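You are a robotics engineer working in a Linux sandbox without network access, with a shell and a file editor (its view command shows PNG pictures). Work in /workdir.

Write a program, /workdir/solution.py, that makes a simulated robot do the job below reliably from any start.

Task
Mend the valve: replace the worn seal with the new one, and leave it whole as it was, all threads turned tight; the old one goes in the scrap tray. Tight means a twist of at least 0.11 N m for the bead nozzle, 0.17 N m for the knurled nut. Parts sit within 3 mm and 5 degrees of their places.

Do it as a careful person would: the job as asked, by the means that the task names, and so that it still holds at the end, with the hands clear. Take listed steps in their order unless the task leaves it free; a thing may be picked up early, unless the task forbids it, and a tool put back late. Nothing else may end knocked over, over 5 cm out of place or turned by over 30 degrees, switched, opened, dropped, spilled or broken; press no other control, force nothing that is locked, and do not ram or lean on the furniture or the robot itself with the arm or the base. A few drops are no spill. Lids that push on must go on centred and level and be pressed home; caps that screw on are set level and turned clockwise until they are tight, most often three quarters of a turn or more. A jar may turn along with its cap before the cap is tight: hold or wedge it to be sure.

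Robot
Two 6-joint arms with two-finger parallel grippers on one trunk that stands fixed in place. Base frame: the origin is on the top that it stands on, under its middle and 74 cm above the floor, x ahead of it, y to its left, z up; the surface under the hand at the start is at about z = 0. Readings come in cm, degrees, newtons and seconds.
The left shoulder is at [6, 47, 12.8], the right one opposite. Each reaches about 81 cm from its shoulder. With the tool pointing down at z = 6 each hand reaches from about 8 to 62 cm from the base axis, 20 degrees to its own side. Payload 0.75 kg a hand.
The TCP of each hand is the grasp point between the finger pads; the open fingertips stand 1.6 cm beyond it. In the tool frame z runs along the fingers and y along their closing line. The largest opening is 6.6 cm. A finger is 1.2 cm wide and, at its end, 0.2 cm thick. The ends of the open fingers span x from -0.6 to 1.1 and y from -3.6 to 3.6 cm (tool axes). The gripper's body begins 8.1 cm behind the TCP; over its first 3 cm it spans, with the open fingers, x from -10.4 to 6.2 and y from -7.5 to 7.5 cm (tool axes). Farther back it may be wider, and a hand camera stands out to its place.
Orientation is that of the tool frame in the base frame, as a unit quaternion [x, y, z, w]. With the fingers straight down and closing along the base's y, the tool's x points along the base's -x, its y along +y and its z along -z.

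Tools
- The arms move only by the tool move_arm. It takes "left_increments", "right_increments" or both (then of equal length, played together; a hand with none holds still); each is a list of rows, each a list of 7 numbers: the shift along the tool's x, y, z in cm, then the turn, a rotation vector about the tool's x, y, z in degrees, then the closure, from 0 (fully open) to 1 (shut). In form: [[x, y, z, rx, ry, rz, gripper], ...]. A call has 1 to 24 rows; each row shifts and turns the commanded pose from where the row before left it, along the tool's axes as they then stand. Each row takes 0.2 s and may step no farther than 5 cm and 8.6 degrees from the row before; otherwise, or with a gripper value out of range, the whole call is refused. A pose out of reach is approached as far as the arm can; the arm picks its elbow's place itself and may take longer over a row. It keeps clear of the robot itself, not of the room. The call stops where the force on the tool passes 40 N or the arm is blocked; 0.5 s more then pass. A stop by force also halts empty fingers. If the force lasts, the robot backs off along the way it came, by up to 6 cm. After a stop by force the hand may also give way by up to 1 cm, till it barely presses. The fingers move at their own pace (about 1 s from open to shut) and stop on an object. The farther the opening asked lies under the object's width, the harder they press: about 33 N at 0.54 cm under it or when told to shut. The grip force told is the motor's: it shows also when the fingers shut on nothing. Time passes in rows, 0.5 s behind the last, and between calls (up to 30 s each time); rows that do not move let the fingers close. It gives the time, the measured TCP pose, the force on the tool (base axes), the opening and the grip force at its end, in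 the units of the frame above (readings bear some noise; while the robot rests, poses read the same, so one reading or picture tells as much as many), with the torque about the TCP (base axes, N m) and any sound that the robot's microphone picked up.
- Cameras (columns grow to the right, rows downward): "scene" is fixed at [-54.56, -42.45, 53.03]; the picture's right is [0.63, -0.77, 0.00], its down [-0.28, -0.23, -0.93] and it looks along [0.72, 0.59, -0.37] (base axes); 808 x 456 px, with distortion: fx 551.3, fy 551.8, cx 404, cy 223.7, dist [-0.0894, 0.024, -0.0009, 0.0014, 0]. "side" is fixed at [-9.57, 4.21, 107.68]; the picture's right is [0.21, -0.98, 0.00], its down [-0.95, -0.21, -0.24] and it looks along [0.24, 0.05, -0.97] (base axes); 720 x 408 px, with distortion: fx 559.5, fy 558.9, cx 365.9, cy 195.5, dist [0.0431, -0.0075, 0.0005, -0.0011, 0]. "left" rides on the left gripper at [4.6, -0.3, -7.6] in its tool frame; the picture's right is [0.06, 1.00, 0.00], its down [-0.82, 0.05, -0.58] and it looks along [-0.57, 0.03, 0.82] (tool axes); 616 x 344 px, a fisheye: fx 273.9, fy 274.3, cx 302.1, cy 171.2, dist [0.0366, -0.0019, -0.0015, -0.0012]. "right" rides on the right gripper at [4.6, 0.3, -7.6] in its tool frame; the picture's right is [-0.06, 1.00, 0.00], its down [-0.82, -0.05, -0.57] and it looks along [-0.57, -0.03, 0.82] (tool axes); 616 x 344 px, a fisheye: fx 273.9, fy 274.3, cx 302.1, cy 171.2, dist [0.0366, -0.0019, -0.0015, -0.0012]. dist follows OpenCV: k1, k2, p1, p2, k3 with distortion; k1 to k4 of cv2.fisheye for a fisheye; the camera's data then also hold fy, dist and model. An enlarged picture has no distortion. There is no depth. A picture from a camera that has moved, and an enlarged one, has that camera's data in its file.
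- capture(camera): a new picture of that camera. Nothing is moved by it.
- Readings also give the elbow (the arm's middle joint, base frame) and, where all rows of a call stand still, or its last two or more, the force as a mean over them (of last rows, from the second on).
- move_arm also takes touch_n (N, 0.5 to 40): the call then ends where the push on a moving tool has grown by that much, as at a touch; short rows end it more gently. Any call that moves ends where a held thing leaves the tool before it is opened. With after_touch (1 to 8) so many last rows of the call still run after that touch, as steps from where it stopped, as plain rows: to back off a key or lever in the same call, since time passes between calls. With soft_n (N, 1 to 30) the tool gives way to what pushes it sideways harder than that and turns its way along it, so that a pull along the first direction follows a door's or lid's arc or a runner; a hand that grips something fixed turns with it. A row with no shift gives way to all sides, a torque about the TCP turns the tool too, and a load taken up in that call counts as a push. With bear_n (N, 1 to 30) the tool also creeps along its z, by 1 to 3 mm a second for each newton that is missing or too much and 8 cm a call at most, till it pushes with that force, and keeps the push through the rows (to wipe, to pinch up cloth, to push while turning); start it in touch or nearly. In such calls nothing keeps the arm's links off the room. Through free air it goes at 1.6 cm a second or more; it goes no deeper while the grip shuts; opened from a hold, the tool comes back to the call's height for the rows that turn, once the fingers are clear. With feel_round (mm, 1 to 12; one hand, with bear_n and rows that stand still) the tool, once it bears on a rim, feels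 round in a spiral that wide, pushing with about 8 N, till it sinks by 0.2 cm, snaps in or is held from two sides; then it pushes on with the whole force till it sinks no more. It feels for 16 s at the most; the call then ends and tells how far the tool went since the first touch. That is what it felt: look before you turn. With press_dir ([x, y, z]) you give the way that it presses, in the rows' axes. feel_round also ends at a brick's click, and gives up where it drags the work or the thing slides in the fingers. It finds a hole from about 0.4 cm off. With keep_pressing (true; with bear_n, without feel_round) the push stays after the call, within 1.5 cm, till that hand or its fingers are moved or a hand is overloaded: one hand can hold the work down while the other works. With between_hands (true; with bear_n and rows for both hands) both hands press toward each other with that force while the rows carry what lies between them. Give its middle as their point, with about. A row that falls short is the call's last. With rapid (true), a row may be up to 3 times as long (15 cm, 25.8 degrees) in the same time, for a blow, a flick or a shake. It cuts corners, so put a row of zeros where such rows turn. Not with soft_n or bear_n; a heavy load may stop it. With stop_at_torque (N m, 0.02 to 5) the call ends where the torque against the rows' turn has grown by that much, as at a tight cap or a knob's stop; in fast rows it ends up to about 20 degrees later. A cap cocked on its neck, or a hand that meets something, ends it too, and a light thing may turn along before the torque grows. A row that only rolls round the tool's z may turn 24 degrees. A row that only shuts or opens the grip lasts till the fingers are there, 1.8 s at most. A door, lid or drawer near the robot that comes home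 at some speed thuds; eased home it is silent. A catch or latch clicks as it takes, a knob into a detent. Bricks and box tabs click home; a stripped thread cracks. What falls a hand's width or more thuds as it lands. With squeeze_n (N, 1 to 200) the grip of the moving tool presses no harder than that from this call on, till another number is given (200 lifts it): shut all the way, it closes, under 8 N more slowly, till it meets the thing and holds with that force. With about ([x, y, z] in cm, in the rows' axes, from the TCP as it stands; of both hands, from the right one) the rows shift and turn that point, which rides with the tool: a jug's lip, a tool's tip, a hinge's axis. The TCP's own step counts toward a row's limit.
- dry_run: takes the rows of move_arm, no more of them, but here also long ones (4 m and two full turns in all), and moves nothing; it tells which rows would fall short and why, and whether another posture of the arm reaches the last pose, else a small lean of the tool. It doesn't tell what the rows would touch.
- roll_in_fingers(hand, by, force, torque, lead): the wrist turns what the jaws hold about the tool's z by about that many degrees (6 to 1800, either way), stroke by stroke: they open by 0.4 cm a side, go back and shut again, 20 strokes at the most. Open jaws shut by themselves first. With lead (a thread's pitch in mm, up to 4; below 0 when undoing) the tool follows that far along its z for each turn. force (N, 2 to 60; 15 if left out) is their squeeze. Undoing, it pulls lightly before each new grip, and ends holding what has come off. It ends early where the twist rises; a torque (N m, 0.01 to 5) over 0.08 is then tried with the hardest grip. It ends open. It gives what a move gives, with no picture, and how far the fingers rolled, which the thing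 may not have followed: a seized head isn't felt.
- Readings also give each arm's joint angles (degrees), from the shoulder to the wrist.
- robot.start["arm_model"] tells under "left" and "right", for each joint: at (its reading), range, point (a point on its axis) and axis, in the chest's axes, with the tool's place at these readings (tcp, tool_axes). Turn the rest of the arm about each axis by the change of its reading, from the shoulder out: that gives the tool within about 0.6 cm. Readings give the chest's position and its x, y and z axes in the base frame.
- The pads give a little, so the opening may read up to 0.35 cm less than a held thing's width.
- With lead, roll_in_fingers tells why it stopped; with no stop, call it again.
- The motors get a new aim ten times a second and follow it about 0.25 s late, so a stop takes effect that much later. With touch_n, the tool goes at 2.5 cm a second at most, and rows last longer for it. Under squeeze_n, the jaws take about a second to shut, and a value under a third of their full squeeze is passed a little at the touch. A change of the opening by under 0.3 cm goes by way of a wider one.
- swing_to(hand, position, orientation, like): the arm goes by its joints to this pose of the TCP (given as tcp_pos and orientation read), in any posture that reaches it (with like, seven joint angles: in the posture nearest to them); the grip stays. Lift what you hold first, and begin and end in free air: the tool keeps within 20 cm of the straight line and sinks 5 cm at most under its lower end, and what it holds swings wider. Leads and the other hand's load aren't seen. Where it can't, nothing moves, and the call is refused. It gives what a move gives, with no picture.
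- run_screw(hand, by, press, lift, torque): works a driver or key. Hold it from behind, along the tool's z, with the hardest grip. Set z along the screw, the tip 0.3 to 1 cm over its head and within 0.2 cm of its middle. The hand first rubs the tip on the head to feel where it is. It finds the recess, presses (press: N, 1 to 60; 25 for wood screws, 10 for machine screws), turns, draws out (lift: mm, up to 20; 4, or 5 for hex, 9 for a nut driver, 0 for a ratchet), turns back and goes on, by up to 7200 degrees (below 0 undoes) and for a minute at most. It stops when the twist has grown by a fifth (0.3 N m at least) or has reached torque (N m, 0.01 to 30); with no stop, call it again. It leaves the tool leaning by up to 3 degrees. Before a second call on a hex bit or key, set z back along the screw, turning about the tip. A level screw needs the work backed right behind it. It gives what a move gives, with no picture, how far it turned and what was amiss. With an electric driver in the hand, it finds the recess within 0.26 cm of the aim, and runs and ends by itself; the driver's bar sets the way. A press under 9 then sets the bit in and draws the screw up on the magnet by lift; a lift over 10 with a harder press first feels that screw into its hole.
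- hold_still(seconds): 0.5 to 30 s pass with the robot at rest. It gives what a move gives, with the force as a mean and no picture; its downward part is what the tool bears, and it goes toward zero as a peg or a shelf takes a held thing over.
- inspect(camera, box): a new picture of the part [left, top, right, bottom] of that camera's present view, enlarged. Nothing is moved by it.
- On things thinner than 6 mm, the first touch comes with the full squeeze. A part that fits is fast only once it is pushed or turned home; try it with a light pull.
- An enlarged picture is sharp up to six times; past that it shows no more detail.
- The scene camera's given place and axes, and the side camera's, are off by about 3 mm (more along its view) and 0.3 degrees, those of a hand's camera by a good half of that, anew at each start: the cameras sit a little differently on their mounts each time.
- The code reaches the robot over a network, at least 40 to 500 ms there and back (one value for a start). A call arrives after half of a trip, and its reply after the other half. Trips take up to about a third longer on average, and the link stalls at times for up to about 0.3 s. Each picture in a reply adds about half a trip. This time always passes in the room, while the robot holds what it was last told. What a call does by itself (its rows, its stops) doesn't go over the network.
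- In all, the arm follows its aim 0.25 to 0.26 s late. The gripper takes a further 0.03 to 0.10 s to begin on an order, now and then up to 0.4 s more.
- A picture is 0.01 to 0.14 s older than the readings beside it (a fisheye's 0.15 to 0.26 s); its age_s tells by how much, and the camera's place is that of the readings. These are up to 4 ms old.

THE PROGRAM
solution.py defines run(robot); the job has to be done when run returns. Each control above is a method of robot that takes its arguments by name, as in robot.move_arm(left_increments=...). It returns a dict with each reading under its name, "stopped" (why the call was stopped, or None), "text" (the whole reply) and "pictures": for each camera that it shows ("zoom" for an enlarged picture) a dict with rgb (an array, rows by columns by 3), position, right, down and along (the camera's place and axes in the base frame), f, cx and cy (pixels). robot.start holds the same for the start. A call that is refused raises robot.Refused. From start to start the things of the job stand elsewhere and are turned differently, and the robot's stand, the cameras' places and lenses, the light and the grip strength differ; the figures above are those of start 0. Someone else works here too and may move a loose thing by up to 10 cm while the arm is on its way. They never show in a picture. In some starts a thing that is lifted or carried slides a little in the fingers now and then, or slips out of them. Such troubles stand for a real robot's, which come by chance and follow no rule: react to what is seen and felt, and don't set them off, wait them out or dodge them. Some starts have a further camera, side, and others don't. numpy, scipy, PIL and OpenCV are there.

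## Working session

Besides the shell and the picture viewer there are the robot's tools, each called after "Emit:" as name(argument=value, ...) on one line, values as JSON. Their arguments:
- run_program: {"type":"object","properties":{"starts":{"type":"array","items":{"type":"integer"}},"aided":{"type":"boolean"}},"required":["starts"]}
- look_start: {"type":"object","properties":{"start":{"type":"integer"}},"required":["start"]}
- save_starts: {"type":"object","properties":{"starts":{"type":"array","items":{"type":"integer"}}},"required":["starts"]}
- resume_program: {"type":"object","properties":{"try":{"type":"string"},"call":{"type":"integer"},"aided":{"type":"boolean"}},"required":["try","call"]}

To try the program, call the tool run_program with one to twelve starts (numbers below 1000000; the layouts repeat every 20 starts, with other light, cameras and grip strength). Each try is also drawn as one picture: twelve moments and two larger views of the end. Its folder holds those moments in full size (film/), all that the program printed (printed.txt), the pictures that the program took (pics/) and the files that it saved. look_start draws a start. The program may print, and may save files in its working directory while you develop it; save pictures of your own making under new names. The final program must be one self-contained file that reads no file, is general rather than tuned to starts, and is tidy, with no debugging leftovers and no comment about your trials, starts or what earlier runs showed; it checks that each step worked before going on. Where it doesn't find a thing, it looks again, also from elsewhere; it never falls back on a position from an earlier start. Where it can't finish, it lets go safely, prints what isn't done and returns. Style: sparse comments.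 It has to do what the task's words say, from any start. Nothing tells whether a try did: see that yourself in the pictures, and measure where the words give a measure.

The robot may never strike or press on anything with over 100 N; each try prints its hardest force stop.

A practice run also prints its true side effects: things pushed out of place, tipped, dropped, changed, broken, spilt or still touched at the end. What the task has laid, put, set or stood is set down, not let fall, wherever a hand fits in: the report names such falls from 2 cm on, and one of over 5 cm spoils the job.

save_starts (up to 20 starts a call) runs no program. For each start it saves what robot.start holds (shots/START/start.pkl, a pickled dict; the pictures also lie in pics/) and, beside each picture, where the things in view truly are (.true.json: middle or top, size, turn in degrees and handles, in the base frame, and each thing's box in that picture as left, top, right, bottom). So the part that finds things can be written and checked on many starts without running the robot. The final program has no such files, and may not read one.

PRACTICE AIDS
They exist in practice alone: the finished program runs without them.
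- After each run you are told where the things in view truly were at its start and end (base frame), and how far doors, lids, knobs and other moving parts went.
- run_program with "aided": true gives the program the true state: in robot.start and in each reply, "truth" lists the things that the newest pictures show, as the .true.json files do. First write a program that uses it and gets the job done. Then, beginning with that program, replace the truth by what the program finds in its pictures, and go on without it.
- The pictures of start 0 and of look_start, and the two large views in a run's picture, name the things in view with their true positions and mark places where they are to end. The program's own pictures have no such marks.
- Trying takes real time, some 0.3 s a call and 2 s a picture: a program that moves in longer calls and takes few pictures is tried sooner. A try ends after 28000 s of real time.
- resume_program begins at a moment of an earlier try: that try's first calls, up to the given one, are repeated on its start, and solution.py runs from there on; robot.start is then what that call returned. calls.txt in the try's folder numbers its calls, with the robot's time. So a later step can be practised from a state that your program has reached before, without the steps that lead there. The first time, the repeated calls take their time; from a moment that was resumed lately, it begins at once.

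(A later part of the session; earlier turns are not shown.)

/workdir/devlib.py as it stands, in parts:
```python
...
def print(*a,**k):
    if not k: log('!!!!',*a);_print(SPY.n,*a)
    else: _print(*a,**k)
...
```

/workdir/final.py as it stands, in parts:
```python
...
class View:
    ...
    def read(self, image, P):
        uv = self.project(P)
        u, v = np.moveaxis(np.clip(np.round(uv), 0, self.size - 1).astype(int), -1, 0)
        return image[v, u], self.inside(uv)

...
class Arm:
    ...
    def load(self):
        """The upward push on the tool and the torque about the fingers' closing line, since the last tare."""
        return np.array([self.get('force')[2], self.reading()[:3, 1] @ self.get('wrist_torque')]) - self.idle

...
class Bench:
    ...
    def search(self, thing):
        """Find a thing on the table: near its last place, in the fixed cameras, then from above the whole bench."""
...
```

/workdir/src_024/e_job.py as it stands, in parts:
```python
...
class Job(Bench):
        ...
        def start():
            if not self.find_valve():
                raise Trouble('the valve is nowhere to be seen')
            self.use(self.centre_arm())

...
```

```bash
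cd /workdir && for s in 1 9 15; do awk '/==== step 14/,/==== step 15/' runs/026_start$s/log.txt | grep "roll\|grip" | sed 's/  */ /g; s/\[ /[/g; s/ \]/]/g' | cut -c1-130; done; python3 -c "
import pickle
s=pickle.load(open('shots/0/start.pkl','rb'));print(s['arm_model']['right']['range'])"
```

```text
 887 1319.0 grip None p[0.04 -4.6 19.86] t[-0.4 -0.1] y107.4 load [-1.3 -0.14] F [1.3, 0.6, -1.2] Mz -0.01 w 3.37 0.0
 901 1334.0 roll p[-0.01 0.02 13.95] t[0. 0.1] y112.2 Mz 0.02 F [1.5, 2.3, -0.2] w 3.37 0.1
 902 1334.8 roll p[-0.01 0.02 13.95] t[0.1 0.2] y109.3 Mz 0.05 F [1.2, 2.2, -0.6] w 3.37 0.1
 903 1335.6 roll p[-0.01 0.02 13.96] t[-0. 0.2] y106.4 Mz 0.02 F [0.7, 2.4, 0.5] w 3.37 0.1
 904 1337.0 grip None p[0.06 -0. 13.95] t[0. 0.1] y106.1 load [0.3 -0.01] F [2.9, 4.9, -0.3] Mz 0.02 w 2.0 32.7
 905 1337.9 roll p[0.05 -0. 13.93] t[-0. 0.] y103.6 Mz 0.23 F [3.4, 3.4, -0.4] w 1.96 32.8
 906 1339.3 grip None p[0.05 -0. 13.92] t[-0. 0.] y103.6 load [-0.3 -0.13] F [-0.6, -0.9, -0.9] Mz -0.07 w 3.39 0.1
 824 1425.2 grip None p[-0.03 -4.6 19.66] t[-0. -0.] y101.3 load [-0.3 -0.08] F [0.5, 1.4, -1.1] Mz 0.0 w 3.33 0.1
 841 1446.7 roll p[0.06 -0.11 13.93] t[-0.1 -0.] y112.1 Mz -0.01 F [3.4, 3.5, 0.8] w 3.33 0.0
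 842 1447.7 roll p[-0. -0.1 13.96] t[-0.1 -0.] y109.3 Mz -0.02 F [0.8, 1.1, -1.7] w 3.33 0.1
 843 1448.8 roll p[0.01 -0.14 14.01] t[-0.1 0.] y105.9 Mz -0.02 F [2.1, 3.3, -0.5] w 3.33 0.0
 844 1450.2 grip None p[-0.01 -0.08 14.01] t[-0.2 -0.2] y106.1 load [-0.1 0.14] F [2.2, 4.6, 0.1] Mz 0.04 w 2.0 33.2
 845 1451.2 roll p[-0.05 -0.08 14.01] t[-0.2 -0.1] y103.4 Mz 0.21 F [0.7, 1.8, -0.5] w 2.0 33.0
 846 1452.4 grip None p[-0.09 -0.09 14.02] t[0. -0.1] y102.1 load [-2.9 -0.03] F [-0.1, -0.5, -2.7] Mz 0.02 w 3.41 0.0
 975 1509.1 grip None p[-0.03 -4.71 19.79] t[-0.1 -0.] y105.3 load [-2.2 -0.01] F [-3.1, -4.9, -3.5] Mz -0.01 w 3.4 0.0
 986 1521.7 roll p[-0.06 -0.02 13.94] t[0.1 -0.1] y112.7 Mz 0.01 F [0.2, 0.7, 0.8] w 3.4 0.0
 987 1522.7 roll p[-0.01 -0.06 13.9] t[-0. 0.1] y109.5 Mz 0.0 F [3.1, 5.2, 1.6] w 3.4 0.1
 988 1523.6 roll p[-0. -0.05 13.79] t[-0.1 0.] y106.4 Mz 0.01 F [2.4, 4.4, 2.3] w 3.4 0.0
 989 1525.1 grip None p[-0.07 -0.05 13.79] t[-0. 0.1] y106.5 load [2. -0.11] F [0.5, 0.9, -0.3] Mz 0.0 w 1.98 32.5
 990 1526.1 roll p[-0.07 -0.05 13.79] t[0.1 0.] y103.8 Mz 0.23 F [0.6, 1.7, 0.3] w 1.98 32.8
 991 1527.1 grip None p[-0.07 -0.05 13.79] t[0.2 0.1] y102.4 load [2.6 -0.08] F [0.8, 0.8, 0.3] Mz 0.04 w 3.45 0.1
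[[-175.0, 175.0], [-104.0, 70.0], [0.0, 0.0], [2.0, 178.0], [-175.0, 175.0], [-105.0, 126.0], [-175.0, 175.0]]
```

```bash
cd /workdir && cat > t18.py <<'EOF'
import re,glob,numpy as np
np.set_printoptions(suppress=True,linewidth=200,precision=2)
G={'nozzle plate':12.2,'needle seat':12.1,'valve housing':9.4,'worn seal':9.6}
for f in sorted(glob.glob('runs/026_start*/log.txt')):
    L=open(f).read().split('\n');out=[]
    for i,l in enumerate(L):
        m=re.search(r'>> pull_off (.*)',l)
        if m:
            name=m.group(1).strip();low=None
            for k in L[i+1:i+40]:
                if ' lower ' in k: low=[float(x) for x in re.search(r'p\[(.*?)\]',k).group(1).split()]
                if ' grip ' in k and low:
                    g=[float(x) for x in re.search(r'p\[(.*?)\]',k).group(1).split()]
                    out.append('%s %.2f %.2f xy %.2f'%(name.split()[1][:4],low[2]-G[name],g[2]-low[2],np.hypot(g[0]-low[0],g[1]-low[1])));break
    print(f[9:16],' | '.join(out))
EOF
python3 t18.py
```

```text
start0/ plat 0.04 -0.15 xy 0.03 | seat -0.03 -0.04 xy 0.04 | hous -0.04 -0.31 xy 0.10 | seal 0.07 -0.02 xy 0.03
start1/ plat -0.10 -0.05 xy 0.06 | seat -0.25 -0.01 xy 0.01 | hous -0.11 -0.07 xy 0.03 | seal -0.05 -0.15 xy 0.10
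start10 plat -0.08 0.02 xy 0.26 | seat -0.05 -0.06 xy 0.09 | hous -0.10 -0.03 xy 0.18 | seal -0.04 -0.18 xy 0.16
start12 
start15 plat 0.02 -0.01 xy 0.11 | seat -0.14 0.01 xy 0.01 | hous -0.02 -0.04 xy 0.06 | seal -0.08 -0.13 xy 0.08
start18 plat -0.03 -0.08 xy 0.02 | seat -0.04 -0.14 xy 0.02 | hous -0.03 -0.08 xy 0.01 | seal -0.14 -0.01 xy 0.06
start2/ 
start3/ plat -0.22 -0.01 xy 0.04 | seat -0.10 -0.13 xy 0.17 | hous -0.01 -0.03 xy 0.10 | seal 0.03 -0.02 xy 0.01
start4/ plat -0.04 -0.05 xy 0.04 | seat 0.10 -0.01 xy 0.04 | hous -0.04 -0.06 xy 0.02 | seal 0.07 -0.07 xy 0.14
start6/ plat -0.10 -0.15 xy 0.03
start8/ 
start9/ plat 0.05 -0.08 xy 0.06 | seat -0.12 -0.02 xy 0.08 | hous -0.03 -0.02 xy 0.14 | seal 0.07 -0.11 xy 0.21
```

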